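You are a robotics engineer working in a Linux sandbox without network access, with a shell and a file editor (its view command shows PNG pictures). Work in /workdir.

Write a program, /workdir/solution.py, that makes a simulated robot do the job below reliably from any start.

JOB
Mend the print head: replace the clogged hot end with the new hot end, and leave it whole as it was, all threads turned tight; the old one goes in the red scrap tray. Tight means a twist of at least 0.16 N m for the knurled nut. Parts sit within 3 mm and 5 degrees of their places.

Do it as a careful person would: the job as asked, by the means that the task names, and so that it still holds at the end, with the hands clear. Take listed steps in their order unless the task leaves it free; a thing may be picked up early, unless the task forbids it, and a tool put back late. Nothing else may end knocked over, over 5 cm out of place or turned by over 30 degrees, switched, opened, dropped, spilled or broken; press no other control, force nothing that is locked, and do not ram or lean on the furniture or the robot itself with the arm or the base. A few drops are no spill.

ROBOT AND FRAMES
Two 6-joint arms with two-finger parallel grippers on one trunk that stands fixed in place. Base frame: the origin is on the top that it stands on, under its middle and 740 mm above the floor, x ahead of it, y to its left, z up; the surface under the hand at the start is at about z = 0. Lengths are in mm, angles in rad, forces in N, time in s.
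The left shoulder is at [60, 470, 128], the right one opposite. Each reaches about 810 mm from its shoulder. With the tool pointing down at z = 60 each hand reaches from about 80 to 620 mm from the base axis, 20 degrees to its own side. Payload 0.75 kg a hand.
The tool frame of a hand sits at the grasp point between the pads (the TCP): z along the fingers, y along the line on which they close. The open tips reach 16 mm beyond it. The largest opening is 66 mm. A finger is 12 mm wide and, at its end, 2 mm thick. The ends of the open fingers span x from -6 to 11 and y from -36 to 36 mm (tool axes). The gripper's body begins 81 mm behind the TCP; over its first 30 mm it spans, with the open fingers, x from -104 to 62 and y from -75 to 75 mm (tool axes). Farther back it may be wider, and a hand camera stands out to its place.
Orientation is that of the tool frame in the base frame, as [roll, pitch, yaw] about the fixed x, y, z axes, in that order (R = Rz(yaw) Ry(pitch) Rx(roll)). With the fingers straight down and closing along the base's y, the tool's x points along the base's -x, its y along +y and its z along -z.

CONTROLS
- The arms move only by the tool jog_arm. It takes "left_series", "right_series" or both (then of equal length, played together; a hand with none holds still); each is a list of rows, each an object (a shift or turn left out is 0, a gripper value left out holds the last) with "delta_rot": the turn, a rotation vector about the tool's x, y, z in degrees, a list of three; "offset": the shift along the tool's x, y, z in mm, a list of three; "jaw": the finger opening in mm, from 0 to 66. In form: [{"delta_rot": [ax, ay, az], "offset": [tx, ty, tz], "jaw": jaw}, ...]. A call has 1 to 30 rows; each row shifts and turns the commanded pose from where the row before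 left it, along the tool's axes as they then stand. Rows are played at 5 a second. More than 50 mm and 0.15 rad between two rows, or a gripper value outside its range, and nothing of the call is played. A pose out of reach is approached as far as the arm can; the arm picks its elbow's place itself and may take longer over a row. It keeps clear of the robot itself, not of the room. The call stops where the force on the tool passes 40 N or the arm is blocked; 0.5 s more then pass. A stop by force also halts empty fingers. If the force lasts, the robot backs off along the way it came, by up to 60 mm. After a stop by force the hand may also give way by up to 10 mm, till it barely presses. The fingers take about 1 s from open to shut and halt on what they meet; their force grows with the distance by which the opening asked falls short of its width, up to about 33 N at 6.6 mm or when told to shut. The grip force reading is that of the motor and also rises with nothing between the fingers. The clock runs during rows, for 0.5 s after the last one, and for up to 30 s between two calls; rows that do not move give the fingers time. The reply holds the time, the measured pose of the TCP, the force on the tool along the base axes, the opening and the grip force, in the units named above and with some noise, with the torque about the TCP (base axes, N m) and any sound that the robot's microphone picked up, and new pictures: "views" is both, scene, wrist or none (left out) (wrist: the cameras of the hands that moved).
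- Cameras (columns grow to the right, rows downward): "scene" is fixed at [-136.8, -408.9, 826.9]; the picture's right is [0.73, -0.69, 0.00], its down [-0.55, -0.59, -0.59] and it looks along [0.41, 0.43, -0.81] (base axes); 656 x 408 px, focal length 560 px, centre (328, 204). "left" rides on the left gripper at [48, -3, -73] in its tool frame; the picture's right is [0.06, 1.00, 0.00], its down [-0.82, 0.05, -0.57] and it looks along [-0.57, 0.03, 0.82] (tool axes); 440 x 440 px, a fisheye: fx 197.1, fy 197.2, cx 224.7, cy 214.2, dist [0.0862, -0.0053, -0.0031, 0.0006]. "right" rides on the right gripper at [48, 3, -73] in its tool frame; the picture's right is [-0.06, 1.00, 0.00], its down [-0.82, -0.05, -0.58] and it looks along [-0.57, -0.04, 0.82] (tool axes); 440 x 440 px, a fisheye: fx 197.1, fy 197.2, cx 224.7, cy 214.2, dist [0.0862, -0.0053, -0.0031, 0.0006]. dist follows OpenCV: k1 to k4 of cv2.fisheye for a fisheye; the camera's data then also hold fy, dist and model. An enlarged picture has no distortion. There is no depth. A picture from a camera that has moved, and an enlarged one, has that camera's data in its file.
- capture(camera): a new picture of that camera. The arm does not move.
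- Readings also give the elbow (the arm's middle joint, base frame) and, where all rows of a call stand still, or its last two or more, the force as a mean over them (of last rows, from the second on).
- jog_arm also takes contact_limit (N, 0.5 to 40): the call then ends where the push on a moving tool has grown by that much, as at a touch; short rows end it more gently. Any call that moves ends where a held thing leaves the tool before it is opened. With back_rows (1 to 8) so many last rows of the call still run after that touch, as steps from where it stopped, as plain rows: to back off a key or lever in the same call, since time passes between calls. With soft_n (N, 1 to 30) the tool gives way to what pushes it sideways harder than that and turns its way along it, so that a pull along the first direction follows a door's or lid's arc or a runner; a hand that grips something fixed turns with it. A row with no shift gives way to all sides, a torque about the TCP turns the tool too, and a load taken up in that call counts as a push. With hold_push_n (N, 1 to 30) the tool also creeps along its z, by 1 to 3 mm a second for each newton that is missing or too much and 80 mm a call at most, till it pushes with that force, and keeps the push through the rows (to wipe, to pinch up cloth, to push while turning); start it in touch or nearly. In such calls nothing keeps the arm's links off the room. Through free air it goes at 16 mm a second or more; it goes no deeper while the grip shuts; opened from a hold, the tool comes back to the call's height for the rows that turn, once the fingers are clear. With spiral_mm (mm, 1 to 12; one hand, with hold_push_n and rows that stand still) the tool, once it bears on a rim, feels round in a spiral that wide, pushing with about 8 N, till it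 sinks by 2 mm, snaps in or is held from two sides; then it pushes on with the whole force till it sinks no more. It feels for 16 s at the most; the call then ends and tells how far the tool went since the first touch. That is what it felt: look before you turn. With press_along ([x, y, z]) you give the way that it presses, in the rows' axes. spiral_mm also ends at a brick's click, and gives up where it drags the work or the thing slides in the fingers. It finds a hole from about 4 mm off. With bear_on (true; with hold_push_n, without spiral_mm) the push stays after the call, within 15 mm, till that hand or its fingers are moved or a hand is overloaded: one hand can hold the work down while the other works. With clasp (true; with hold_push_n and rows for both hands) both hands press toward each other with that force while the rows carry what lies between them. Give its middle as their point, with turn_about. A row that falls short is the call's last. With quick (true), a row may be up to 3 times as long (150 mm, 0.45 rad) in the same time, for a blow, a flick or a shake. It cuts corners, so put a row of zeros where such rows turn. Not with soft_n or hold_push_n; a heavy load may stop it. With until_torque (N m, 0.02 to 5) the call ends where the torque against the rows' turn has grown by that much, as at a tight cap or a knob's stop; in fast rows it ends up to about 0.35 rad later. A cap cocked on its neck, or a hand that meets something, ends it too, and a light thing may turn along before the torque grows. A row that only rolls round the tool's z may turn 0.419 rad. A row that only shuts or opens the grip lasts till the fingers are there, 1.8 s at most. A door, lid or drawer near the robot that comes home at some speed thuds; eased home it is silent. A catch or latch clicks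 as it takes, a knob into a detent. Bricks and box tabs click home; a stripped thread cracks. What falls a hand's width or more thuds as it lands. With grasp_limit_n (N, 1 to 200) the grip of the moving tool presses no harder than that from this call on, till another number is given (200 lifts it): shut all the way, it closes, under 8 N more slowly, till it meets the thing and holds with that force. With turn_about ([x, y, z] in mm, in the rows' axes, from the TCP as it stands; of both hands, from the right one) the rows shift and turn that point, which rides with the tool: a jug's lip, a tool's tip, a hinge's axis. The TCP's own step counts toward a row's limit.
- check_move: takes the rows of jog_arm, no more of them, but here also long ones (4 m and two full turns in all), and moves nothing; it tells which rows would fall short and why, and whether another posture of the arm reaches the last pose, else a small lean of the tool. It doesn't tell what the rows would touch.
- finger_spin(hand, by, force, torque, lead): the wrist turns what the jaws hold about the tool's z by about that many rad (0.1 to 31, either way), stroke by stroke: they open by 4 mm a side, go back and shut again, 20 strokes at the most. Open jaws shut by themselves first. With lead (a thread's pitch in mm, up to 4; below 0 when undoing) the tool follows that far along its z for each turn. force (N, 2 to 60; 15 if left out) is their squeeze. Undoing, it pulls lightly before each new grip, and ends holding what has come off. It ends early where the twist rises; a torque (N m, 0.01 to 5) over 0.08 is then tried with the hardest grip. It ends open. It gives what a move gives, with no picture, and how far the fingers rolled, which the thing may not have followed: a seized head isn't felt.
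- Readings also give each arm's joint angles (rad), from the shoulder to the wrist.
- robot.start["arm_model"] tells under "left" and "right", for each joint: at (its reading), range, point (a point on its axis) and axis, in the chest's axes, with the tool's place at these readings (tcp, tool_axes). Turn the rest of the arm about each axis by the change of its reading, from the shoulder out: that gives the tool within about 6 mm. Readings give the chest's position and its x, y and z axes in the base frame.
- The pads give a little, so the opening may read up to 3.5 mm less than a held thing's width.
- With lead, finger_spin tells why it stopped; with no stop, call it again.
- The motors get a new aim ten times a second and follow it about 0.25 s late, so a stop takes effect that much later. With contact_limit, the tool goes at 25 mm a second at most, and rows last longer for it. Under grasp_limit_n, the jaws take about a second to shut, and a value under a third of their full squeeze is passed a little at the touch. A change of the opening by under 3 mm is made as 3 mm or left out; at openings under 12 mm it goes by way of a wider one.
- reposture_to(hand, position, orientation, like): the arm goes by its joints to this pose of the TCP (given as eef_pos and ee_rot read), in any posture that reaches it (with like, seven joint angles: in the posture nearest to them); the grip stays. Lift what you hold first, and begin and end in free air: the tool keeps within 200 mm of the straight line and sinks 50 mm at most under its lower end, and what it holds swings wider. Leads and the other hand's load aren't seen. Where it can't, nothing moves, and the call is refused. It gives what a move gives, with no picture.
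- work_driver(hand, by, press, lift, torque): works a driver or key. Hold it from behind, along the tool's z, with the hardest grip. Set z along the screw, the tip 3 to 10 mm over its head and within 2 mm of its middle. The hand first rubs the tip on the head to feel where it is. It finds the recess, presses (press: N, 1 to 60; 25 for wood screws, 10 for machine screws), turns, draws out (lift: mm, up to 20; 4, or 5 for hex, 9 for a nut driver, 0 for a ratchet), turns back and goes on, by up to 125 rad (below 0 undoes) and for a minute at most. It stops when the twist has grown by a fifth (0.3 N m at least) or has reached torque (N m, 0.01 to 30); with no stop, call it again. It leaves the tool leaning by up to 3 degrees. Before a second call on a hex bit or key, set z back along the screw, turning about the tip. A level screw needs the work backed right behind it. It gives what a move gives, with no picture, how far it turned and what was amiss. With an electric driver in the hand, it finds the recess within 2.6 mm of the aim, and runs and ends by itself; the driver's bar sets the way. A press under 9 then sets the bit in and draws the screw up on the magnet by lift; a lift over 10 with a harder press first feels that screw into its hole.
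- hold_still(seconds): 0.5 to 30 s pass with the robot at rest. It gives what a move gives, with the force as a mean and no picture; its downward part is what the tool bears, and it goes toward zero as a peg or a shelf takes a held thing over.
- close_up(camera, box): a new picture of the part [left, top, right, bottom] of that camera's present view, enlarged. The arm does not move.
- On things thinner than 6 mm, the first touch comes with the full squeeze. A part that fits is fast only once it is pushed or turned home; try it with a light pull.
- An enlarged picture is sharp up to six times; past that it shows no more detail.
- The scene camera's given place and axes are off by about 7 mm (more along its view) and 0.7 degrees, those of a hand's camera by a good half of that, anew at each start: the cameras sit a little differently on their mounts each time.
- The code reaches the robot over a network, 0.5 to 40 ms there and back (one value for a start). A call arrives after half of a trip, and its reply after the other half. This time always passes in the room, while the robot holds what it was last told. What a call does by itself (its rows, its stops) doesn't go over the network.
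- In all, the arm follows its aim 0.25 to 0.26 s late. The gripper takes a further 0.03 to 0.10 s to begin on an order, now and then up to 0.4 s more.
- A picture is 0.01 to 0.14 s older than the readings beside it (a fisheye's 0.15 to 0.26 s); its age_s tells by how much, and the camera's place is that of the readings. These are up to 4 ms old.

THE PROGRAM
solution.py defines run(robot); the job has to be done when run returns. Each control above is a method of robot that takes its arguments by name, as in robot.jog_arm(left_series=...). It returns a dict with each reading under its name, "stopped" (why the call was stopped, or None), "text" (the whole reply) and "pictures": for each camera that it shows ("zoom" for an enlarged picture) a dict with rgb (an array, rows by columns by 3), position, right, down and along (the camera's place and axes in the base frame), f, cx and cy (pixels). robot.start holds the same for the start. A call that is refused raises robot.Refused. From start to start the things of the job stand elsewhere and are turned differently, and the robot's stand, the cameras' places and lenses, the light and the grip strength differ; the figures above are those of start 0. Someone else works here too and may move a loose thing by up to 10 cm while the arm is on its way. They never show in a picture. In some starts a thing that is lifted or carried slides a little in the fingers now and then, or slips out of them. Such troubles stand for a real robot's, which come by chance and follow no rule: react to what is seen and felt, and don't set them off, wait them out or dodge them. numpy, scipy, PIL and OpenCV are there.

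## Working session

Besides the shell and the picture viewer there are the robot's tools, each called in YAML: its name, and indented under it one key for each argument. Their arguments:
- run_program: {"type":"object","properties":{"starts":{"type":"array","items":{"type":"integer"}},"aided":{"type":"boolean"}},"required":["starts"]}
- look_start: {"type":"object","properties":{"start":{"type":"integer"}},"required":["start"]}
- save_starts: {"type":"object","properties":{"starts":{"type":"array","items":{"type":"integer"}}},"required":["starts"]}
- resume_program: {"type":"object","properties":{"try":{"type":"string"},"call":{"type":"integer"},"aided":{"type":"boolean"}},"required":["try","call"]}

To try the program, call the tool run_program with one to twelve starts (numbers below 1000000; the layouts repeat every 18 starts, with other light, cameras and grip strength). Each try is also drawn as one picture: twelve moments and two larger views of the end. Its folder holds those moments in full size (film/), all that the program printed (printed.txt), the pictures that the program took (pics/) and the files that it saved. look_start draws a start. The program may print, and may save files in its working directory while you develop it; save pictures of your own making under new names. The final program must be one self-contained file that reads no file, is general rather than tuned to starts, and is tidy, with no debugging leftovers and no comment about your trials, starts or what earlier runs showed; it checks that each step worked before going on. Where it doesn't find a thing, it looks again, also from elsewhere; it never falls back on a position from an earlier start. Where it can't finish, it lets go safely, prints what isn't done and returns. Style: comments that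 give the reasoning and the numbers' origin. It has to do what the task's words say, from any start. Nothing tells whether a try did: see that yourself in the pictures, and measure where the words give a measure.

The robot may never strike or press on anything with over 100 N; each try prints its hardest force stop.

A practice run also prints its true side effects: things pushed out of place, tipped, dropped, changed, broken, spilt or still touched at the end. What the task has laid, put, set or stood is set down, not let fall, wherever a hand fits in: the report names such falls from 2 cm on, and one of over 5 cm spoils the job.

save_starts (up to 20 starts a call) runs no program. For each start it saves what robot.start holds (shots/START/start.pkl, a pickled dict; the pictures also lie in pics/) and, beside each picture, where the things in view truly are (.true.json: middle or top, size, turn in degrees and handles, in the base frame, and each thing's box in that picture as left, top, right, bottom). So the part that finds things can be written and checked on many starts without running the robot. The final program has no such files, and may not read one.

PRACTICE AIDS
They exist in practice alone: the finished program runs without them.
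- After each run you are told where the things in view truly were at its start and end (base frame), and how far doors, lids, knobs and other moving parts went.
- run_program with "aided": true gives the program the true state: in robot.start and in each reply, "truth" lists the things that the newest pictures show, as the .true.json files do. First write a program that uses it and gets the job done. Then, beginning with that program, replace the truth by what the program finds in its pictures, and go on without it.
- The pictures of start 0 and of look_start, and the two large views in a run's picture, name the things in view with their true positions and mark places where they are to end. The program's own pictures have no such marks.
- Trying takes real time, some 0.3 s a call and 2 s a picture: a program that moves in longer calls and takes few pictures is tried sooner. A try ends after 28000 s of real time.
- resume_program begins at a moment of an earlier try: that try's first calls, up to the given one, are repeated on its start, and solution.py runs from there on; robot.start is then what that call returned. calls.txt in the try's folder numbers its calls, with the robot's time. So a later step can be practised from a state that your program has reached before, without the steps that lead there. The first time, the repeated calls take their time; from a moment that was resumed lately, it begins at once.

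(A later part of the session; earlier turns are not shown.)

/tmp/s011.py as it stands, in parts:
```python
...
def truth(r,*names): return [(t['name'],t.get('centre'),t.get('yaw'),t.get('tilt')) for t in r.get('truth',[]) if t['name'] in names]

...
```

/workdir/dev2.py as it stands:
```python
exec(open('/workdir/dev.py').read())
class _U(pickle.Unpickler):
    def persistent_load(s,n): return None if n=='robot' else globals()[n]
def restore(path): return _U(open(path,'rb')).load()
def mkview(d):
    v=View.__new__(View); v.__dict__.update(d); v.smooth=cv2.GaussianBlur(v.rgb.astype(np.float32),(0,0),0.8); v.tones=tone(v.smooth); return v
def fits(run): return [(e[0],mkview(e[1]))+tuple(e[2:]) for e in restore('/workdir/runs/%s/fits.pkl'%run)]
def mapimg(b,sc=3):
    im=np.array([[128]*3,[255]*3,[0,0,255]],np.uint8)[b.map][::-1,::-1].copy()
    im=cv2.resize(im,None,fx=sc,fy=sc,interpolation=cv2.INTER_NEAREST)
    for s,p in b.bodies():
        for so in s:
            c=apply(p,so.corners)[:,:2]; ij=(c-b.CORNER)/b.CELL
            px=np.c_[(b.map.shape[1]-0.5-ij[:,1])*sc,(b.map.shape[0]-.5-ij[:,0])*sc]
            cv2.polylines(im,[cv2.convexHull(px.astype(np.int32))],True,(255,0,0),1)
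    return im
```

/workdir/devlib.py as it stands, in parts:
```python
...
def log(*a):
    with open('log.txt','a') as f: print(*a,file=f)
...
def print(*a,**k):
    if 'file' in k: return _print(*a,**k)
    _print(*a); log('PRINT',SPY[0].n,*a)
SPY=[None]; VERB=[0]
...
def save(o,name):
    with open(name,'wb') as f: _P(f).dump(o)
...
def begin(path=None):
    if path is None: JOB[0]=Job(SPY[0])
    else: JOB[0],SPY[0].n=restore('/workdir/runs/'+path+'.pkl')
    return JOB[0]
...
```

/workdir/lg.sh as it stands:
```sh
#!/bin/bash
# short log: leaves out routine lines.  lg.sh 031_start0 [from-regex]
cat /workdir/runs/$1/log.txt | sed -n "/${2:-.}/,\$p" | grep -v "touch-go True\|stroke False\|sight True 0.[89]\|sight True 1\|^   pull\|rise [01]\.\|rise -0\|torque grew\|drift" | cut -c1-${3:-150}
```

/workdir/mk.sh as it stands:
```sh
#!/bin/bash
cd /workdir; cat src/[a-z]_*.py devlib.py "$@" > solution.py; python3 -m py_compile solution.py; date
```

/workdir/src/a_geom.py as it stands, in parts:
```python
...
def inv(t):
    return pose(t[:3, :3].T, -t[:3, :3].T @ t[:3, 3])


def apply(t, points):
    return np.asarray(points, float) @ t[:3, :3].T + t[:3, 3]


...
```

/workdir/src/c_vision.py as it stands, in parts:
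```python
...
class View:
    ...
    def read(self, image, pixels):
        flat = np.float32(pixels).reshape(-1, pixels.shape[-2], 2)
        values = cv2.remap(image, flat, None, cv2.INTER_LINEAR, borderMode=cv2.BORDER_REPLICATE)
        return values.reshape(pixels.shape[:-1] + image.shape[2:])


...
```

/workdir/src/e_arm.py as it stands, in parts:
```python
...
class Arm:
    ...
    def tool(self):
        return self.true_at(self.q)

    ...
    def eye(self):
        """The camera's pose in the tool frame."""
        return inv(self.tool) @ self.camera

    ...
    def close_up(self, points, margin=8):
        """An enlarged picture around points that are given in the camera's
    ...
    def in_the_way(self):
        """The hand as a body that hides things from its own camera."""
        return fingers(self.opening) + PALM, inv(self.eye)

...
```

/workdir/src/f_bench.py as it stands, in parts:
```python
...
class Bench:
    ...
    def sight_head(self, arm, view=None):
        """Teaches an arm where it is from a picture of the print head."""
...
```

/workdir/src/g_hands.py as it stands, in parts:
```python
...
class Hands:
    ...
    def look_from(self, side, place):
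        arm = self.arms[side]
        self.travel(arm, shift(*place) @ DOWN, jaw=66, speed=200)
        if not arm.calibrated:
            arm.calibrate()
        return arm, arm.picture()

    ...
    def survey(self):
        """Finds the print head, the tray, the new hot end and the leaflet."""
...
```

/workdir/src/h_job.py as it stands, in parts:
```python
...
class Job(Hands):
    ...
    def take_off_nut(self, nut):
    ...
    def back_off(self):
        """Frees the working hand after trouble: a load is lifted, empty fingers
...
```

View /workdir/v/a.png

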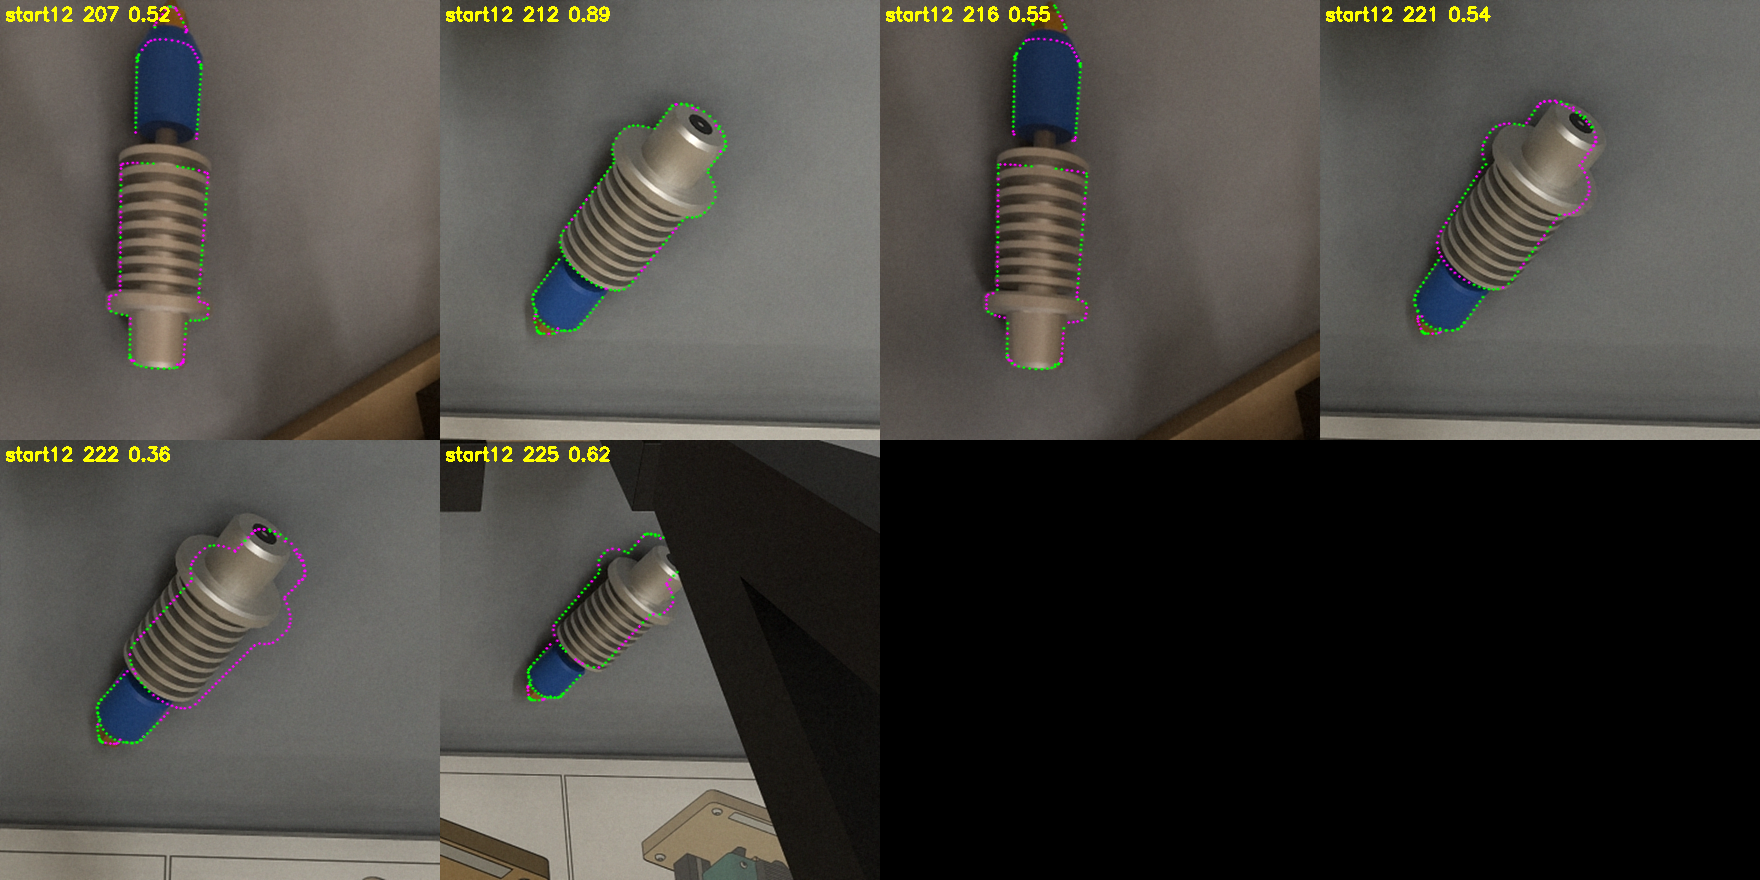

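```bash
cd /workdir && cat t20.py; python3 t20.py 036_start5 "extruder" 180 270 | tail -8; echo; ./lg.sh 036_start3 | grep -B6 -A14 slipped; python3 t20.py 036_start3 "extruder" 0 500 | tail -22; grep -l MOVED runs/*/log.txt; grep -h "PRINT" runs/036_start*/log.txt | grep -v "tightened\|mended" | sort | uniq -c
```

```text
exec(open('dev2.py').read())
run,name,a,b=sys.argv[1],sys.argv[2],int(sys.argv[3]),int(sys.argv[4])
last=None
for n,T in restore('runs/%s/truths.pkl'%run):
    if a<=n<=b:
        s=[(t['centre'],t['yaw'],t['tilt']) for t in T if t['name']==name]
        if s!=last: print(n,s)
        last=s
180 [([101.0, 80.0, 88.0], -150.0, 0)]
182 [([101.0, 82.0, 27.0], -150.0, 0)]
183 [([98.0, 81.0, 25.0], -150.0, 1)]
184 [([98.0, 83.0, 28.0], -150.0, 1)]
185 [([97.0, 85.0, 22.0], -150.0, 0)]
186 [([97.0, 85.0, 18.0], -150.0, 0)]
251 [([101.0, 182.0, 18.0], -140.0, 0)]

  249 measure new hot end 0.92 n106 [-0.1  0.7 -1.2 -0.1  0.1 -0. ]
== s6 call 249 t 409
  251 measure extruder 0.93 n211 [-0.4  1.5 -0.5  0.2  0.3 -0. ]
  253 measure extruder 0.94 n227 [-0.7 -0.  -1.   0.1  0.3  0. ]
  262 take right extruder w55.2 cost 0.0 at [128. -58.  -1.]
   STOP 263 stopped in row 5 (right hand): the held thing left the tool; the commanded pose is now the measured one [0.6, 3.1, 0.8] [-0.12, 0.07, 0.06
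PRINT 263 trying again: the extruder slipped out of the fingers
  266 measure extruder 0.93 n194 [-0.   0.1  0.5  0.1 -0.1  0. ]
  268 measure extruder 0.92 n184 [-0.  -0.  -0.1  0.1  0.2 -0. ]
  270 measure extruder 0.93 n194 [-0.3  0.  -0.4 -0.1  0.1 -0. ]
  274 take right extruder w55.2 cost 0.0 at [125. -57.  -0.]
  278 grip 1.00 1.00 1.00 1.00 0.65 n151 [-0.2  0.1 -0.3 -0.1 -0.   0.2]
   sink 33.8: 33.8 [0.8 0.2 2.5]
   sink 24.6: 24.4 [2.2 0.9 2.4]
   sink 15.4: 15.1 [0.2 0.9 3.2]
   sink 6.2: 5.8 [0.1 1.4 0.8]
   sink -3.0: 0.0 [ 1.1 -0.7  8.6]
  292 release extruder at [247.  -38.2  76. ]
  295 measure extruder 0.97 n149 [-0.1  0.1  0.1 -0.   0.1 -0.1]
== s7 call 295 t 468
  297 measure knurled nut 0.90 n104 [ 3.5  3.1  0.   0.   0.  -0. ]
0 [([248.0, -40.0, 94.0], -90.0, 0)]
182 [([249.0, -39.0, 143.0], -90.0, 1)]
183 [([130.0, -64.0, 88.0], -90.0, 0)]
186 [([130.0, -64.0, 27.0], -90.0, 0)]
187 [([131.0, -66.0, 26.0], -90.0, 0)]
188 [([131.0, -68.0, 26.0], -90.0, 1)]
189 [([131.0, -66.0, 18.0], -90.0, 0)]
263 [([128.0, -66.0, 18.0], -93.0, 0)]
274 [([127.0, -66.0, 18.0], -93.0, 0)]
275 [([126.0, -67.0, 47.0], -93.0, 0)]
276 [([250.0, -39.0, 148.0], -90.0, 0)]
279 [([250.0, -39.0, 149.0], -90.0, 0)]
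280 [([247.0, -39.0, 149.0], -90.0, 0)]
281 [([247.0, -38.0, 140.0], -90.0, 0)]
283 [([246.0, -39.0, 138.0], -90.0, 0)]
284 [([247.0, -39.0, 138.0], -90.0, 0)]
285 [([248.0, -39.0, 138.0], -90.0, 0)]
286 [([248.0, -39.0, 128.0], -90.0, 0)]
287 [([248.0, -39.0, 119.0], -90.0, 0)]
288 [([248.0, -39.0, 109.0], -90.0, 0)]
289 [([248.0, -40.0, 100.0], -90.0, 0)]
290 [([248.0, -39.0, 94.0], -90.0, 0)]
runs/031_start12/log.txt
runs/031_start8/log.txt
runs/033_start1/log.txt
      1 PRINT 216 trying again: there is no room to grip the new hot end
      1 PRINT 220 trying again: the scrap tray has gone
      1 PRINT 234 trying again: there is no room to grip the new hot end
      1 PRINT 239 trying again: there is no room to grip the new hot end
      1 PRINT 251 trying again: there is no room to grip the new hot end
      1 PRINT 256 trying again: there is no room to grip the extruder
      1 PRINT 259 trying again: there is no room to grip the extruder
      1 PRINT 262 trying again: there is no room to grip the extruder
      1 PRINT 262 trying again: there is no room to grip the new hot end
      1 PRINT 263 trying again: the extruder slipped out of the fingers
      1 PRINT 265 not done: put the extruder back; screw on the first nut; screw on the second nut; check the print head
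      1 PRINT 265 trying again: there is no room to grip the extruder
      1 PRINT 271 not done: fit the new hot end; put the extruder back; screw on the first nut; screw on the second nut; check the print head
      1 PRINT 271 trying again: there is no room to grip the new hot end
```

```bash
cd /workdir && grep -h -B3 -A3 MOVED runs/031_start12/log.txt runs/031_start8/log.txt runs/033_start1/log.txt | cut -c1-170; ./lg.sh 036_start1 "== s4" | head -24;  ./lg.sh 036_start7 "== s5" | head -24; ./lg.sh 036_start16 "== s5" | head -30
```

```text
  260 take right new hot end w20.5 cost 3.0 at [375. -54.  13.]
  261 touch-go True miss [-1.  -0.4 -3.6 -0.2  0.6  0.3] F [ 0.6  0.4 -4.2]
  264 grip 0.76 n112 [ 0.1 -0.1  0.9  0.  -2.   0.2]
   MOVED 267 new hot end [133.0, 73.0, 19.0] 148.0 [133.0, 74.0, 12.0] 148.0
  269 release new hot end at [165.   89.7  15.6]
  272 measure new hot end 0.77 n143 [ 1.9 -4.4 -4.6 -1.9  1.3  0.1]
  274 measure new hot end 0.73 n149 [-0.5  0.1  0.   0.2 -0.2  0.2]
--
PRINT 325 trying again: stopped in row 6 (left hand): the force on the tool passed its limit at 40 N (the readings are from after the stop); the commanded pose is now the
  326 touch-go True miss [ 0.7  0.7 -7.4  0.4  1.1  0.4] F [-0.8  1.1 -5.7]
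  330 grip 0.48 n86 [0. 0. 0. 0. 0. 0.]
   MOVED 333 new hot end [75.0, 102.0, 15.0] 141.0 [74.0, 98.0, 12.0] 143.0
  335 release new hot end at [ 91.9 110.6  14.6]
  337 measure new hot end 0.76 n143 [-2.5 -5.1 -3.2 -1.7  1.2 -1.4]
  339 measure new hot end 0.75 n157 [-0.6  0.7 -0.6  0.1 -0.  -0.1]
  341 touch-go True miss [ 0.9 -0.7  0.7  0.1  0.2  0.1] F [ 1.2 -1.2  3.3]
   MOVED 344 new hot end [76.0, 98.0, 12.0] 144.0 [72.0, 99.0, 12.0] 141.0
  344 take left new hot end w14.4 cost 0.0 at [ 89. 106.  11.]
  345 touch-go True miss [-0.2  2.   0.3  0.3 -0.1 -0.2] F [ 0.8  1.  -6. ]
  348 sight True 0.83 n335 [-0.6  0.2  0.  -0.1 -0.1 -0.2]
--
  239 measure new hot end 0.65 n119 [ 0.2 -0.2  0.8 -0.2  0.4 -0. ]
  241 touch-go True miss [-0.7 -0.3 -1.4  0.   0.   0.2] F [-0.1  0.2  2.9]
  245 take left new hot end w13.7 cost 4.0 at [228.  37.  13.]
   MOVED 246 new hot end [260.0, 48.0, 12.0] 127.0 [262.0, 54.0, 12.0] 136.0
   STOP 246 stopped in row 5 (left hand): the held thing left the tool; the commanded pose is now the measured one [-1.1, -0.1, -0.6] [0.01, -0.07, 0.0]
ne 1368, in pick
    if not arm.go(shift(z=lift) @ arm.tool, speed=40, contact_limit=25):
== s4 call 207 t 321
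  216 take right clogged hot end w14.5 cost 0.0 at [232. -40.  76.]
PRINT 220 trying again: the scrap tray has gone
  223 measure scrap tray 1.00 n193 [ 0.1 -7.9  1.5  0.6  0.2  0.2]
  224 grip 0.63 0.62 0.59 0.58 0.62 n125 [-0.2  0.1 -0.3 -0.   0.2  0.1]
  229 release clogged hot end at [ 253.9 -233.7   17.8]
== s5 call 229 t 360
  232 measure new hot end 0.71 n125 [-1.4 -3.4  2.2 -0.1  0.2  0.1]
  234 measure new hot end 0.75 n139 [ 0.5 -0.2  0.4 -0.2  0.3  0. ]
  240 take left new hot end w13.5 cost 4.0 at [228.  37.  14.]
  244 grip 0.85 0.87 0.87 0.88 0.68 n106 [-0.1 -0.4 -0.2 -0.   0.  -0.4]
  248 release new hot end at [105.7 198.3  13.5]
  251 measure new hot end 0.86 n141 [ 2.3  2.1 -1.8 -0.6 -0.3 -0.1]
  253 measure new hot end 0.85 n156 [ 0.5 -0.3  0.7  0.1  0.1  0. ]
  259 take left new hot end w14.5 cost 0.0 at [108. 200.  12.]
  261 grip 0.86 0.87 0.87 0.87 0.51 n77 [ 0.6 -0.3 -0.2  0.2  0.2 -0.7]
  264 grip 0.63 0.64 0.64 0.63 0.64 n101 [ 0.4  0.2  0.  -0.   0.3  0.1]
  267 grip 0.64 0.65 0.55 0.55 0.54 n72 [-0.1  0.1  0.1 -0.   0.1  0. ]
  270 settle False 3 [ 0.9 -0.9 -0.9]
   sink 25.8: 25.3 [ 0.8 -1.5  4.4]
   sink 18.6: 17.4 [0.7 0.  4.1]
   sink 11.4: 9.4 [0.1 0.1 2. ]
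   sink 4.2: 2.1 [-0.4  2.4  3.5]
   sink -3.0: 0.4 [1.7 1.7 7.2]
== s5 call 236 t 376
  239 measure new hot end 0.58 n97 [ 2.4  4.4 -6.   1.3  3.3  4.1]
PRINT 239 trying again: there is no room to grip the new hot end
  241 sight False 1.00 n34 [-0.1  0.   0.1 -0.   0.   0. ]
  242 measure new hot end 0.66 n101 [ 1.4  2.9 -2.4  0.6  2.6  3.9]
  244 measure new hot end 0.83 n137 [ 1.1  2.   0.7 -0.2  0.1  2.7]
  246 measure new hot end 0.86 n172 [-0.7 -0.4  0.2 -0.  -0.1  0.1]
  256 take left new hot end w14.6 cost 0.0 at [160.  60.  12.]
  258 grip 0.74 0.79 0.78 0.78 0.77 n150 [ 0.5 -0.2 -0.8  0.1 -0.2 -0.4]
  262 grip 0.68 0.69 0.75 0.74 0.76 n141 [-0.1  0.  -0.1  0.   0.1 -0. ]
  265 grip 0.77 0.76 0.72 0.71 0.72 n129 [ 0.   0.1  0.1 -0.  -0.3  0. ]
  276 settle False 6 [ 0.4 -0.6  0.8]
   sink 25.8: 28.6 [ 0.5 -0.5  3.8]
   sink 18.6: 19.5 [ 0.1 -2.2  3.5]
   sink 11.4: 12.5 [-0.2 -2.   3.4]
   sink 4.2: 5.0 [-0.1 -1.   3.6]
   sink -3.0: 0.7 [-2.2  3.8  7. ]
  283 release new hot end at [240.6 -93.5  76.7]
  288 measure new hot end 0.78 n86 [-0.1  0.7 -1.5 -0.2  0.1  0. ]
== s6 call 288 t 454
  290 measure extruder 0.94 n181 [-1.   1.9 -0.2  0.3  0.   0. ]
  292 measure extruder 0.75 n194 [ 0.3  0.9 -1.  -1.3  0.  -0. ]
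  301 take right extruder w55.4 cost 0.0 at [ 115. -140.   -1.]
  305 grip 0.87 0.99 0.99 0.99 0.99 n190 [ 0.7  0.3 -1.4 -0.3 -1.2 -0. ]
== s5 call 234 t 364
PRINT 234 trying again: there is no room to grip the new hot end
  237 measure new hot end 0.45 n58 [-1.2 -2.1 -1.   0.4 -3.2  3.2]
  238 measure new hot end 0.39 n47 [ 0.2  1.2  0.3 -0.6  1.4 -1.7]
  243 measure new hot end 0.43 n33 [-0.3  0.2 -0.2 -2.1  3.3 -1.1]
  244 measure new hot end 0.73 n55 [-1.1 -2.6 -1.5  0.2  0.6  1.2]
  247 measure new hot end 0.66 n126 [ 0.7 -1.2 11.5 -0.1 10.1  1.4]
  249 measure new hot end 0.65 n122 [ 0.4 -0.2  1.1  0.   0.4  0.1]
  251 measure new hot end 0.70 n141 [ 0.3 -0.4  0.4  0.   0.3  0.1]
  255 take right new hot end w20.4 cost 1.8 at [ 314. -101.   25.]
  259 grip 0.77 0.77 0.80 0.59 0.80 n124 [ 0.  -0.1 -0.3 -0.1 -0.4  0.4]
  264 release new hot end at [139.  -74.5  14.4]
  266 measure new hot end 0.89 n147 [-0.4  0.1 -2.1 -2.  -0.2  0. ]
  268 measure new hot end 0.86 n157 [ 0.   0.5  0.4  0.2  0.  -0.1]
  271 take right new hot end w14.6 cost 0.0 at [139. -74.  13.]
  273 grip 0.56 0.77 0.78 0.66 0.68 n113 [ 2.4  0.2 -0.1 -0.  -0.   0.1]
  276 grip 0.84 0.85 0.85 0.84 0.38 n62 [ 0.  -0.1  0.1 -0.   0.1  0.1]
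  279 grip 0.78 0.79 0.79 0.79 0.79 n113 [-0. -0.  0. -0.  0. -0.]
   sink 25.8: 25.6 [2.5 2.  3.4]
   sink 18.6: 18.7 [2.1 0.3 3.2]
   sink 11.4: 12.0 [2.  0.9 2.9]
   sink 4.2: 4.5 [1.7 0.3 3.8]
   sink -3.0: 0.7 [ 1.3 -0.4  7. ]
  290 release new hot end at [255.3 -94.8  76.7]
  293 measure new hot end 0.81 n92 [-0.2  0.3 -1.8 -0.1  0.1  0. ]
== s6 call 293 t 477
  295 measure extruder 0.95 n184 [-0.9 -0.   0.1  0.   0.2  0.1]
  297 measure extruder 0.86 n199 [ 0.3 -0.3 -0.8 -0.4 -0.  -0.2]
  302 take right extruder w55.3 cost 0.0 at [  90. -239.   -1.]
  306 grip 0.98 0.97 0.97 0.97 0.97 n206 [-0.   0.1 -0.5  0.  -0.1  0. ]
```

```bash
cd /workdir && ls runs | tr '\n' ' '; nproc; free -g | head -2; ls runs/036_start5; cat runs/036_start5/printed.txt | tail -5; cat full.py
```

```text
002_start2 003_start2 004_start1 004_start11 004_start14 005_start0 005_start3 005_start5 005_start7 006_start1 006_start7 007_start2 008_start2 009_start2 010_start2 011_start2 012_start2 013_start2 014_start0 014_start1 014_start10 014_start11 014_start2 014_start3 014_start4 014_start5 014_start6 014_start7 014_start8 014_start9 015_start1 016_start6 017_start6 018_start6 019_start6 020_start6 021_start6 022_start6 023_start6 024_start6 025_start6 026_start6 027_start1 027_start16 028_start0 029_start1 029_start2 029_start3 029_start4 029_start5 029_start6 029_start7 029_start8 029_start9 030_start10 030_start11 030_start12 030_start13 030_start14 030_start15 030_start16 030_start17 031_start0 031_start1 031_start10 031_start12 031_start16 031_start8 032_start1 033_start1 034_start1 035_start1 036_start1 036_start12 036_start14 036_start16 036_start3 036_start4 036_start5 036_start7 036_start8 2
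               total        used        free      shared  buff/cache   available
Mem:               3           0           2           0           0           3
calls.txt
ck_s1.pkl
ck_s2.pkl
ck_s3.pkl
ck_s4.pkl
ck_s5.pkl
ck_s6.pkl
film
film.png
fits.pkl
log.txt
pics
printed.txt
solution.py
truths.pkl
trying again: there is no room to grip the extruder
trying again: there is no room to grip the extruder
trying again: there is no room to grip the extruder
trying again: there is no room to grip the extruder
not done: put the extruder back; screw on the first nut; screw on the second nut; check the print head
def run2(robot):
    begin().work()
```

```bash
cd /workdir && ./lg.sh 031_start10 "== s3" 200 | head -14; sed -n '170,190p' runs/031_start10/calls.txt | cut -c1-150;  sed -n '262,265p' runs/036_start3/calls.txt | cut -c1-150; ls runs/036_start3/pics | head; python3 - <<'E'
exec(open('/workdir/dev2.py').read())
T=restore('runs/036_start3/truths.pkl')
for t in T[3][1]: print(t)
E
```

```text
== s3 call 185 t 295
  191 take right extruder w55.3 cost 0.0 at [182. -41.  76.]
   STOP 193 stopped in row 6 (right hand): the held thing left the tool; the commanded pose is now the measured one [-0.4, -1.6, -1.2] [0.14, -0.02, -0.04]
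PRINT 193 trying again: the extruder slipped out of the fingers
  208 sight False 0.76 n37 [ 0.  -0.4  0.1 -0.1  0.  -0. ]
PRINT 213 trying again: the extruder is not to be seen
  228 sight False 0.76 n37 [-0.  -0.2  0.  -0.   0.  -0. ]
PRINT 233 trying again: the extruder is not to be seen
  248 sight False 0.76 n37 [ 0.1 -0.3  0.1 -0.1  0.   0. ]
PRINT 253 trying again: the extruder is not to be seen
PRINT 253 not done: take off the extruder; put the clogged hot end in the tray; fit the new hot end; put the extruder back; screw on the first nut; screw on the second nut; check the print head
170 273.0 s jog_arm
171 273.9 s jog_arm
172 274.6 s jog_arm
173 276.0 s jog_arm
174 279.5 s jog_arm
175 280.9 s jog_arm
176 282.0 s jog_arm
177 285.6 s jog_arm
178 285.6 s capture
179 286.3 s close_up
180 288.3 s jog_arm
181 289.2 s jog_arm
182 290.6 s jog_arm
183 291.5 s jog_arm
184 292.9 s jog_arm
185 294.6 s jog_arm
186 299.1 s jog_arm
187 299.1 s close_up
188 300.9 s jog_arm
189 300.9 s close_up
190 302.6 s jog_arm
262 423.8 s jog_arm
263 426.3 s jog_arm
264 430.2 s jog_arm
265 430.3 s capture
000_left.json
000_left.png
000_right.json
000_right.png
000_scene.json
000_scene.png
003_zoom.json
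003_zoom.png
005_right.json
005_right.png
{'name': 'new hot end', 'centre': [286.0, 130.0, 12.0], 'size': [28.0, 28.0, 76.0], 'yaw': 145.0, 'tilt': 84, 'foot_top_z': [-8.0, 31.0]}
{'name': 'extruder', 'centre': [248.0, -40.0, 94.0], 'size': [78.0, 56.0, 36.0], 'yaw': -90.0, 'tilt': 0, 'foot_top_z': [76.0, 112.0]}
{'name': 'knurled nut', 'centre': [241.0, -12.0, 116.0], 'size': [25.0, 25.0, 15.0], 'yaw': -90.0, 'tilt': 0, 'foot_top_z': [109.0, 124.0]}
{'name': 'knurled nut', 'centre': [241.0, -68.0, 116.0], 'size': [25.0, 25.0, 15.0], 'yaw': -90.0, 'tilt': 0, 'foot_top_z': [109.0, 124.0]}
{'name': 'scrap', 'top': [256.0, -215.0, 4.0], 'size': [124.0, 94.0], 'yaw': -87.0}
{'name': 'red scrap tray', 'centre': [256.0, -215.0, 16.0], 'size': [130.0, 100.0, 32.0], 'yaw': -87.0, 'tilt': 0, 'foot_top_z': [0.0, 32.0]}
{'name': 'sun gear', 'centre': [365.0, 415.0, 24.0], 'size': [34.0, 34.0, 49.0], 'yaw': -72.0, 'tilt': 0, 'foot_top_z': [0.0, 49.0]}
{'name': 'thumb nut', 'centre': [430.0, 412.0, 8.0], 'size': [26.0, 26.0, 15.0], 'yaw': -90.0, 'tilt': 0, 'foot_top_z': [0.0, 15.0]}
{'name': 'thumb nut', 'centre': [366.0, 350.0, 8.0], 'size': [26.0, 26.0, 15.0], 'yaw': -90.0, 'tilt': 0, 'foot_top_z': [0.0, 15.0]}
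{'name': 'brass bush', 'centre': [304.0, 411.0, 11.0], 'size': [18.0, 18.0, 22.0], 'yaw': -76.0, 'tilt': 0, 'foot_top_z': [0.0, 22.0]}
{'name': 'print head leaflet', 'centre': [460.0, -51.0, 133.0], 'size': [420.0, 193.0, 265.0], 'yaw': -92.0, 'tilt': 0, 'foot_top_z': [0.0, 265.0]}
{'name': 'brass bush', 'centre': [303.0, 350.0, 11.0], 'size': [18.0, 18.0, 22.0], 'yaw': -109.0, 'tilt': 0, 'foot_top_z': [0.0, 22.0]}
{'name': 'large bearing', 'centre': [438.0, 350.0, 4.0], 'size': [28.0, 28.0, 8.0], 'yaw': -83.0, 'tilt': 0, 'foot_top_z': [0.0, 8.0]}
{'name': 'spacer', 'centre': [371.0, 284.0, 6.0], 'size': [15.0, 15.0, 12.0], 'yaw': -92.0, 'tilt': 0, 'foot_top_z': [0.0, 12.0]}
{'name': 'gearbox base', 'centre': [299.0, 540.0, 32.0], 'size': [152.0, 144.0, 64.0], 'yaw': -90.0, 'tilt': 0, 'foot_top_z': [0.0, 64.0]}
{'name': 'thumb nut', 'centre': [437.0, 280.0, 8.0], 'size': [26.0, 26.0, 15.0], 'yaw': -90.0, 'tilt': 0, 'foot_top_z': [0.0, 15.0]}
```

```bash
cd /workdir
cat >> devlib.py <<'E'
# drop injection: DROP['thing']=rows after which the jaws open once
DROP={}
_play=Arm.play
def _dropping(s,aims,jaw=None,rest=0,**k):
    aims=list(aims); t=s.held
    if t is not None and t in DROP and 'until_torque' not in k:
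        if DROP[t]<len(aims):
            n=DROP.pop(t)
            if n: _play(s,aims[:n],jaw)
            log('   INJECT',SPY[0].n,t.name,(s.tool@t.grip)[:3,3].round())
            _play(s,aims[n:n+2],min(66,t.width+7),2); _play(s,[s.aim],0,2); return False
        DROP[t]-=len(aims)
    return _play(s,aims,jaw,rest,**k)
Arm.play=_dropping
E
cat > e37.py <<'E'
def run2(robot):
    j=begin(); b=j.bench; rng=np.random.default_rng(int(abs(robot.start['left_eef_pos'][0]*10))); S=[]
    def collect(t):
        views=[]; x,y,_=t.last_place[:3,3]
        for side,place in [(j.working.side,(np.clip(x+20,150,290),y,220))]+j.LOOKOUTS[:3]:
            try: arm,view=j.look_from(side,place)
            except Trouble as e: log(e); continue
            T=robot.last; b.sight_head(arm,view); off=b.head[:3,3]-H0
            zs=[]
            for q in T:
                if q['name']==t.name and 'centre' in q:
                    c=np.array(q['centre'])+off; r=max(q['size'])/2+12
                    P=apply(inv(arm.camera),c+r*np.vstack([np.eye(3),-np.eye(3)]))
                    z=arm.close_up(P,10); zs.append((q,c,{k:v for k,v in z.__dict__.items() if k not in ('smooth','tones')}))
            views.append((side,arm.camera,arm.in_the_way(),{k:v for k,v in view.__dict__.items() if k not in ('smooth','tones')},zs,T))
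        import copy
        S.append((b.things.index(t),copy.deepcopy(b),views)); save(S,'drops.pkl')
        log('   LANDED',t.name,[(q['centre'],q['yaw'],q['tilt']) for q in [z[0] for v in views for z in v[4]][:2]])
    j.survey(); H0=np.r_[np.array(robot.truth['extruder']['centre'][:2])-[7,0],0]
    for t,step,lo,hi in [(b.nuts[0],lambda:j.take_off_nut(b.nuts[0]),2,12),(b.nuts[1],lambda:j.take_off_nut(b.nuts[1]),1,9),(b.extruder,j.take_off_extruder,6,15),(b.old,j.scrap_old,8,17),(b.new,j.fit_hot_end,5,22)]:
        DROP[t]=int(rng.integers(lo,hi))
        try: step()
        except Dropped: j.back_off(); collect(t)
        except Trouble as e: log('TROUBLE',e); j.back_off()
E
./mk.sh e37.py
```

```text
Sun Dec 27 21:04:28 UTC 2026
```

run_program:
  starts: [18,20,22,24,27,29,31,35]
  aided: true

```text
start 18: the program ran to its end; ended at 458 s after 296 calls; force stops 0; side effects: hd hot end old was dropped, not set down; picture: runs/037_start18/film.png
truly, at the start (base frame, mm): new hot end middle [278.0, 55.0, 12.0], turned 71.0 degrees; extruder middle [198.0, -40.0, 94.0], turned -90.0 degrees; knurled nut middle [191.0, -12.0, 116.0], turned -90.0 degrees; knurled nut middle [191.0, -68.0, 116.0], turned -90.0 degrees; scrap top [206.0, -215.0, 4.0], turned -87.0 degrees; print head leaflet middle [499.0, -132.0, 133.0], turned -99.0 degrees; red scrap tray middle [206.0, -215.0, 16.0], turned -87.0 degrees; spacer middle [322.0, 217.0, 6.0], turned -101.0 degrees; spacer middle [253.0, 217.0, 6.0], turned -99.0 degrees; crank middle [388.0, 209.0, 16.0], turned -82.0 degrees; planet gear middle [184.0, 221.0, 11.0], turned -73.0 degrees; planet gear middle [252.0, 286.0, 11.0], turned -77.0 degrees; spacer middle [321.0, 284.0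, 6.0], turned -92.0 degrees; thumb nut middle [387.0, 280.0, 8.0], turned -90.0 degrees; planet gear middle [189.0, 287.0, 11.0], turned -115.0 degrees; brass bush middle [253.0, 350.0, 11.0], turned -109.0 degrees
truly, at the end (base frame, mm): new hot end middle [59.0, 5.0, 12.0], turned 25.0 degrees; extruder middle [342.0, -218.0, 18.0], turned -4.0 degrees; knurled nut middle [331.0, -176.0, 12.0], turned 155.0 degrees; knurled nut middle [153.0, -79.0, 20.0], turned 118.0 degrees; clogged hot end middle [191.0, -40.0, 55.0], turned -85.0 degrees; scrap top [198.0, -248.0, 4.0], turned -95.0 degrees; print head leaflet middle [499.0, -132.0, 133.0], turned -99.0 degrees; thumb nut middle [381.0, 412.0, 8.0], turned -90.0 degrees; gearbox leaflet middle [575.0, 540.0, 133.0], turned -90.0 degrees; sun gear middle [315.0, 415.0, 24.0], turned -72.0 degrees; large bearing middle [388.0, 350.0, 4.0], turned -83.0 degrees; red scrap tray middle [198.0, -248.0, 16.0], turned -95.0 degrees; thumb nut middle [316.0, 350.0, 8.0], turned -90.0 degrees; spacer middle [253.0, 217.0, 6.0], turned -99.0 degrees; spacer middle [322.0, 217.0, 6.0], turned -101.0 degrees; thumb nut middle [387.0, 280.0, 8.0], turned -90.0 degrees

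start 20: the program ran to its end; ended at 441 s after 279 calls; force stops 0; side effects: hd hot end old was dropped, not set down; picture: runs/037_start20/film.png
truly, at the start (base frame, mm): new hot end middle [117.0, 96.0, 12.0], turned -8.0 degrees; extruder middle [248.0, -40.0, 94.0], turned -90.0 degrees; knurled nut middle [241.0, -12.0, 116.0], turned -90.0 degrees; knurled nut middle [241.0, -68.0, 116.0], turned -90.0 degrees; scrap top [256.0, -215.0, 4.0], turned -87.0 degrees; spacer middle [303.0, 217.0, 6.0], turned -99.0 degrees; red scrap tray middle [256.0, -215.0, 16.0], turned -87.0 degrees; planet gear middle [234.0, 221.0, 11.0], turned -73.0 degrees; spacer middle [372.0, 217.0, 6.0], turned -101.0 degrees; print head leaflet middle [501.0, -161.0, 133.0], turned -102.0 degrees; crank middle [438.0, 209.0, 16.0], turned -82.0 degrees; planet gear middle [302.0, 286.0, 11.0], turned -77.0 degrees; planet gear middle [239.0, 287.0, 11.0], turned -115.0 degrees; spacer middle [371.0, 284.0, 6.0], turned -92.0 degrees; thumb nut middle [437.0, 280.0, 8.0], turned -90.0 degrees; brass bush middle [303.0, 350.0, 11.0], turned -109.0 degrees
truly, at the end (base frame, mm): new hot end middle [119.0, 98.0, 12.0], turned -16.0 degrees; extruder middle [105.0, -33.0, 18.0], turned -142.0 degrees; knurled nut middle [84.0, 19.0, 8.0], turned -162.0 degrees; knurled nut middle [163.0, -165.0, 8.0], turned 135.0 degrees; clogged hot end middle [329.0, -163.0, 12.0], turned 56.0 degrees; scrap top [255.0, -215.0, 4.0], turned -86.0 degrees; red scrap tray middle [255.0, -215.0, 16.0], turned -86.0 degrees; sun gear middle [365.0, 415.0, 24.0], turned -72.0 degrees; print head leaflet middle [501.0, -161.0, 133.0], turned -102.0 degrees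; brass bush middle [305.0, 411.0, 11.0], turned -76.0 degrees; thumb nut middle [431.0, 412.0, 8.0], turned -90.0 degrees; thumb nut middle [366.0, 350.0, 8.0], turned -90.0 degrees; brass bush middle [303.0, 350.0, 11.0], turned -109.0 degrees; large bearing middle [438.0, 350.0, 4.0], turned -83.0 degrees; planet gear middle [234.0, 221.0, 11.0], turned -73.0 degrees; spacer middle [303.0, 217.0, 6.0], turned -99.0 degrees

start 22: the program ran to its end; ended at 416 s after 266 calls; force stops 1, the hardest at 48 N; side effects: none; picture: runs/037_start22/film.png
truly, at the start (base frame, mm): new hot end middle [128.0, -141.0, 12.0], turned -143.0 degrees; extruder middle [248.0, -90.0, 94.0], turned -90.0 degrees; knurled nut middle [241.0, -62.0, 116.0], turned -90.0 degrees; knurled nut middle [241.0, -118.0, 116.0], turned -90.0 degrees; scrap top [269.0, -208.0, 4.0], turned -176.0 degrees; gearbox base middle [299.0, 490.0, 32.0], turned -90.0 degrees; sun gear middle [365.0, 365.0, 24.0], turned -72.0 degrees; brass bush middle [304.0, 361.0, 11.0], turned -76.0 degrees; large bearing middle [235.0, 365.0, 4.0], turned -97.0 degrees; brass bush middle [303.0, 300.0, 11.0], turned -109.0 degrees; thumb nut middle [430.0, 362.0, 8.0], turned -90.0 degrees; brass bush middle [237.0, 300.0, 11.0], turned -109.0 degrees; thumb nut middle [366.0, 300.0, 8.0], turned -90.0 degrees; red scrap tray middle [269.0, -208.0, 16.0], turned -176.0 degrees; ring gear middle [278.0, 678.0, 14.0], turned -108.0 degrees; large bearing middle [438.0, 300.0, 4.0], turned -83.0 degrees
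truly, at the end (base frame, mm): new hot end middle [140.0, -241.0, 12.0], turned -172.0 degrees; extruder middle [248.0, -90.0, 94.0], turned -91.0 degrees; knurled nut middle [241.0, -62.0, 121.0], turned 146.0 degrees; knurled nut middle [88.0, -159.0, 8.0], turned 107.0 degrees; scrap top [269.0, -208.0, 4.0], turned -176.0 degrees; print head leaflet middle [501.0, -111.0, 133.0], turned -76.0 degrees; red scrap tray middle [269.0, -208.0, 16.0], turned -176.0 degrees; spacer middle [303.0, 168.0, 6.0], turned -99.0 degrees; planet gear middle [234.0, 171.0, 11.0], turned -72.0 degrees; sun gear middle [365.0, 365.0, 24.0], turned -72.0 degrees; spacer middle [372.0, 167.0, 6.0], turned -101.0 degrees; brass bush middle [304.0, 361.0, 11.0], turned -76.0 degrees; gearbox base middle [299.0, 490.0, 32.0], turned -90.0 degrees; thumb nut middle [366.0, 300.0, 8.0], turned -90.0 degrees; crank middle [438.0, 159.0, 16.0], turned -82.0 degrees; brass bush middle [303.0, 300.0, 11.0], turned -109.0 degrees

start 24: the program ran to its end; ended at 440 s after 281 calls; force stops 0; side effects: hd hot end old was dropped, not set down; picture: runs/037_start24/film.png
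truly, at the start (base frame, mm): new hot end middle [142.0, -53.0, 12.0], turned -134.0 degrees; extruder middle [248.0, -90.0, 94.0], turned -90.0 degrees; knurled nut middle [241.0, -62.0, 116.0], turned -90.0 degrees; knurled nut middle [241.0, -118.0, 116.0], turned -90.0 degrees; scrap top [256.0, -265.0, 4.0], turned -87.0 degrees; gearbox base middle [299.0, 490.0, 32.0], turned -90.0 degrees; sun gear middle [365.0, 365.0, 24.0], turned -72.0 degrees; brass bush middle [304.0, 361.0, 11.0], turned -76.0 degrees; red scrap tray middle [256.0, -265.0, 16.0], turned -87.0 degrees; large bearing middle [235.0, 365.0, 4.0], turned -97.0 degrees; thumb nut middle [430.0, 362.0, 8.0], turned -90.0 degrees; brass bush middle [303.0, 300.0, 11.0], turned -109.0 degrees; brass bush middle [237.0, 300.0, 11.0], turned -109.0 degrees; thumb nut middle [366.0, 300.0, 8.0], turned -90.0 degrees; ring gear middle [278.0, 678.0, 14.0], turned -108.0 degrees; large bearing middle [438.0, 300.0, 4.0], turned -83.0 degrees
truly, at the end (base frame, mm): new hot end middle [131.0, 37.0, 12.0], turned -133.0 degrees; extruder middle [53.0, 76.0, 18.0], turned 114.0 degrees; knurled nut middle [177.0, 36.0, 8.0], turned 148.0 degrees; knurled nut middle [182.0, -157.0, 8.0], turned 98.0 degrees; clogged hot end middle [241.0, -90.0, 55.0], turned -86.0 degrees; scrap top [256.0, -265.0, 4.0], turned -87.0 degrees; planet gear middle [234.0, 171.0, 11.0], turned -72.0 degrees; spacer middle [303.0, 168.0, 6.0], turned -99.0 degrees; sun gear middle [365.0, 365.0, 24.0], turned -72.0 degrees; spacer middle [372.0, 167.0, 6.0], turned -101.0 degrees; brass bush middle [304.0, 361.0, 11.0], turned -76.0 degrees; gearbox base middle [299.0, 490.0, 32.0], turned -90.0 degrees; thumb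 nut middle [366.0, 300.0, 8.0], turned -90.0 degrees; crank middle [438.0, 159.0, 16.0], turned -82.0 degrees; brass bush middle [303.0, 300.0, 11.0], turned -109.0 degrees; red scrap tray middle [256.0, -265.0, 16.0], turned -87.0 degrees

start 27: the program ran to its end; ended at 457 s after 289 calls; force stops 0; side effects: hd hot end old was dropped, not set down; picture: runs/037_start27/film.png
truly, at the start (base frame, mm): new hot end middle [258.0, 20.0, 12.0], turned 115.0 degrees; extruder middle [198.0, -140.0, 94.0], turned -90.0 degrees; knurled nut middle [191.0, -112.0, 116.0], turned -90.0 degrees; knurled nut middle [191.0, -168.0, 116.0], turned -90.0 degrees; scrap top [206.0, -315.0, 4.0], turned -87.0 degrees; gearbox leaflet middle [575.0, 440.0, 133.0], turned -90.0 degrees; print head leaflet middle [399.0, -216.0, 133.0], turned -90.0 degrees; red scrap tray middle [206.0, -315.0, 16.0], turned -87.0 degrees; gearbox base middle [249.0, 440.0, 32.0], turned -90.0 degrees; thumb nut middle [381.0, 312.0, 8.0], turned -90.0 degrees; sun gear middle [315.0, 315.0, 24.0], turned -72.0 degrees; top bridge middle [386.0, 630.0, 4.0], turned -70.0 degrees; brass bush middle [255.0, 311.0, 11.0], turned -76.0 degrees; large bearing middle [388.0, 250.0, 4.0], turned -83.0 degrees; ring gear middle [229.0, 628.0, 14.0], turned -108.0 degrees; thumb nut middle [316.0, 250.0, 8.0], turned -90.0 degrees
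truly, at the end (base frame, mm): new hot end middle [80.0, -213.0, 12.0], turned 26.0 degrees; extruder middle [278.0, -77.0, 28.0], turned -49.0 degrees; knurled nut middle [101.0, -142.0, 8.0], turned 124.0 degrees; knurled nut middle [80.0, -150.0, 12.0], turned 129.0 degrees; clogged hot end middle [191.0, -140.0, 55.0], turned -95.0 degrees; scrap top [206.0, -315.0, 4.0], turned -87.0 degrees; spacer middle [253.0, 117.0, 6.0], turned -99.0 degrees; spacer middle [322.0, 117.0, 6.0], turned -101.0 degrees; planet gear middle [184.0, 121.0, 11.0], turned -73.0 degrees; print head leaflet middle [402.0, -216.0, 133.0], turned -91.0 degrees; crank middle [388.0, 109.0, 16.0], turned -82.0 degrees; planet gear middle [252.0, 186.0, 11.0], turned -77.0 degrees; gearbox leaflet middle [575.0, 440.0, 133.0], turned -90.0 degrees; spacer middle [321.0, 184.0, 6.0], turned -92.0 degrees; planet gear middle [189.0, 187.0, 11.0], turned -115.0 degrees; thumb nut middle [387.0, 180.0, 8.0], turned -90.0 degrees

start 29: the program ran to its end; ended at 436 s after 270 calls; force stops 0; side effects: none; picture: runs/037_start29/film.png
truly, at the start (base frame, mm): new hot end middle [123.0, -15.0, 12.0], turned 82.0 degrees; extruder middle [248.0, -40.0, 94.0], turned -90.0 degrees; knurled nut middle [241.0, -12.0, 116.0], turned -90.0 degrees; knurled nut middle [241.0, -68.0, 116.0], turned -90.0 degrees; scrap top [256.0, -215.0, 4.0], turned -87.0 degrees; red scrap tray middle [256.0, -215.0, 16.0], turned -87.0 degrees; print head leaflet middle [470.0, -83.0, 133.0], turned -98.0 degrees; spacer middle [303.0, 217.0, 6.0], turned -99.0 degrees; planet gear middle [234.0, 221.0, 11.0], turned -73.0 degrees; spacer middle [372.0, 217.0, 6.0], turned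 -101.0 degrees; crank middle [438.0, 209.0, 16.0], turned -82.0 degrees; planet gear middle [302.0, 286.0, 11.0], turned -77.0 degrees; planet gear middle [239.0, 287.0, 11.0], turned -115.0 degrees; spacer middle [371.0, 284.0, 6.0], turned -92.0 degrees; thumb nut middle [437.0, 280.0, 8.0], turned -90.0 degrees; brass bush middle [303.0, 350.0, 11.0], turned -109.0 degrees
truly, at the end (base frame, mm): new hot end middle [-62.0, -216.0, 11.0], turned -105.0 degrees; extruder middle [156.0, -2.0, 18.0], turned 91.0 degrees; knurled nut middle [218.0, 14.0, 20.0], turned 120.0 degrees; knurled nut middle [186.0, 62.0, 8.0], turned -179.0 degrees; clogged hot end middle [241.0, -40.0, 55.0], turned -109.0 degrees; scrap top [256.0, -215.0, 4.0], turned -87.0 degrees; print head leaflet middle [470.0, -83.0, 133.0], turned -98.0 degrees; red scrap tray middle [256.0, -215.0, 16.0], turned -87.0 degrees; sun gear middle [365.0, 415.0, 24.0], turned -72.0 degrees; brass bush middle [305.0, 411.0, 11.0], turned -76.0 degrees; thumb nut middle [366.0, 350.0, 8.0], turned -90.0 degrees; thumb nut middle [431.0, 412.0, 8.0], turned -90.0 degrees; brass bush middle [303.0, 350.0, 11.0], turned -109.0 degrees; planet gear middle [234.0, 221.0, 11.0], turned -73.0 degrees; spacer middle [303.0, 217.0, 6.0], turned -99.0 degrees; large bearing middle [438.0, 350.0, 4.0], turned -83.0 degrees

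start 31: the program ran to its end; ended at 489 s after 312 calls; force stops 0; side effects: none; picture: runs/037_start31/film.png
truly, at the start (base frame, mm): new hot end middle [269.0, 71.0, 12.0], turned -38.0 degrees; extruder middle [198.0, -40.0, 94.0], turned -90.0 degrees; knurled nut middle [191.0, -12.0, 116.0], turned -90.0 degrees; knurled nut middle [191.0, -68.0, 116.0], turned -90.0 degrees; scrap top [206.0, -215.0, 4.0], turned -87.0 degrees; print head leaflet middle [459.0, -122.0, 133.0], turned -79.0 degrees; spacer middle [253.0, 217.0, 6.0], turned -99.0 degrees; spacer middle [322.0, 217.0, 6.0], turned -101.0 degrees; crank middle [388.0, 209.0, 16.0], turned -82.0 degrees; red scrap tray middle [206.0, -215.0, 16.0], turned -87.0 degrees; planet gear middle [184.0, 221.0, 11.0], turned -73.0 degrees; planet gear middle [252.0, 286.0, 11.0], turned -77.0 degrees; spacer middle [321.0, 284.0, 6.0], turned -92.0 degrees; thumb nut middle [387.0, 280.0, 8.0], turned -90.0 degrees; planet gear middle [189.0, 287.0, 11.0], turned -115.0 degrees; brass bush middle [253.0, 350.0, 11.0], turned -109.0 degrees
truly, at the end (base frame, mm): new hot end middle [133.0, 230.0, 12.0], turned -82.0 degrees; extruder middle [298.0, 65.0, 18.0], turned -128.0 degrees; knurled nut middle [244.0, 76.0, 8.0], turned 81.0 degrees; knurled nut middle [340.0, -188.0, 12.0], turned 39.0 degrees; clogged hot end middle [191.0, -40.0, 55.0], turned -76.0 degrees; scrap top [206.0, -215.0, 4.0], turned -87.0 degrees; print head leaflet middle [464.0, -122.0, 133.0], turned -80.0 degrees; red scrap tray middle [206.0, -215.0, 16.0], turned -87.0 degrees; thumb nut middle [381.0, 412.0, 8.0], turned -90.0 degrees; gearbox leaflet middle [575.0, 540.0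, 133.0], turned -90.0 degrees; sun gear middle [315.0, 415.0, 24.0], turned -72.0 degrees; large bearing middle [388.0, 350.0, 4.0], turned -83.0 degrees; thumb nut middle [316.0, 350.0, 8.0], turned -90.0 degrees; thumb nut middle [387.0, 280.0, 8.0], turned -90.0 degrees; spacer middle [322.0, 217.0, 6.0], turned -101.0 degrees; spacer middle [253.0, 217.0, 6.0], turned -99.0 degrees

start 35: the program ran to its end; ended at 461 s after 287 calls; force stops 0; side effects: none; picture: runs/037_start35/film.png
truly, at the start (base frame, mm): new hot end middle [130.0, -18.0, 12.0], turned -41.0 degrees; extruder middle [248.0, -40.0, 94.0], turned -90.0 degrees; knurled nut middle [241.0, -12.0, 116.0], turned -90.0 degrees; knurled nut middle [241.0, -68.0, 116.0], turned -90.0 degrees; scrap top [256.0, -215.0, 4.0], turned -87.0 degrees; print head leaflet middle [436.0, -155.0, 133.0], turned -86.0 degrees; red scrap tray middle [256.0, -215.0, 16.0], turned -87.0 degrees; spacer middle [303.0, 218.0, 6.0], turned -99.0 degrees; planet gear middle [234.0, 221.0, 11.0], turned -72.0 degrees; spacer middle [372.0, 217.0, 6.0], turned -101.0 degrees; crank middle [438.0, 209.0, 16.0], turned -82.0 degrees; planet gear middle [302.0, 286.0, 11.0], turned -77.0 degrees; planet gear middle [239.0, 287.0, 11.0], turned -115.0 degrees; spacer middle [371.0, 284.0, 6.0], turned -92.0 degrees; thumb nut middle [437.0, 280.0, 8.0], turned -90.0 degrees; brass bush middle [303.0, 350.0, 11.0], turned -109.0 degrees
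truly, at the end (base frame, mm): new hot end middle [142.0, -76.0, 12.0], turned -77.0 degrees; extruder middle [3.0, -181.0, 18.0], turned -176.0 degrees; knurled nut middle [198.0, 59.0, 8.0], turned 127.0 degrees; knurled nut middle [199.0, 2.0, 20.0], turned 124.0 degrees; clogged hot end middle [241.0, -40.0, 55.0], turned -76.0 degrees; scrap top [256.0, -215.0, 4.0], turned -87.0 degrees; print head leaflet middle [436.0, -155.0, 133.0], turned -86.0 degrees; red scrap tray middle [256.0, -215.0, 16.0], turned -87.0 degrees; sun gear middle [365.0, 415.0, 24.0], turned -72.0 degrees; brass bush middle [304.0, 411.0, 11.0], turned -76.0 degrees; thumb nut middle [430.0, 412.0, 8.0], turned -90.0 degrees; thumb nut middle [366.0, 350.0, 8.0], turned -90.0 degrees; brass bush middle [303.0, 350.0, 11.0], turned -109.0 degrees; large bearing middle [438.0, 350.0, 4.0], turned -83.0 degrees; planet gear middle [234.0, 221.0, 11.0], turned -72.0 degrees; spacer middle [303.0, 218.0, 6.0], turned -99.0 degrees
```

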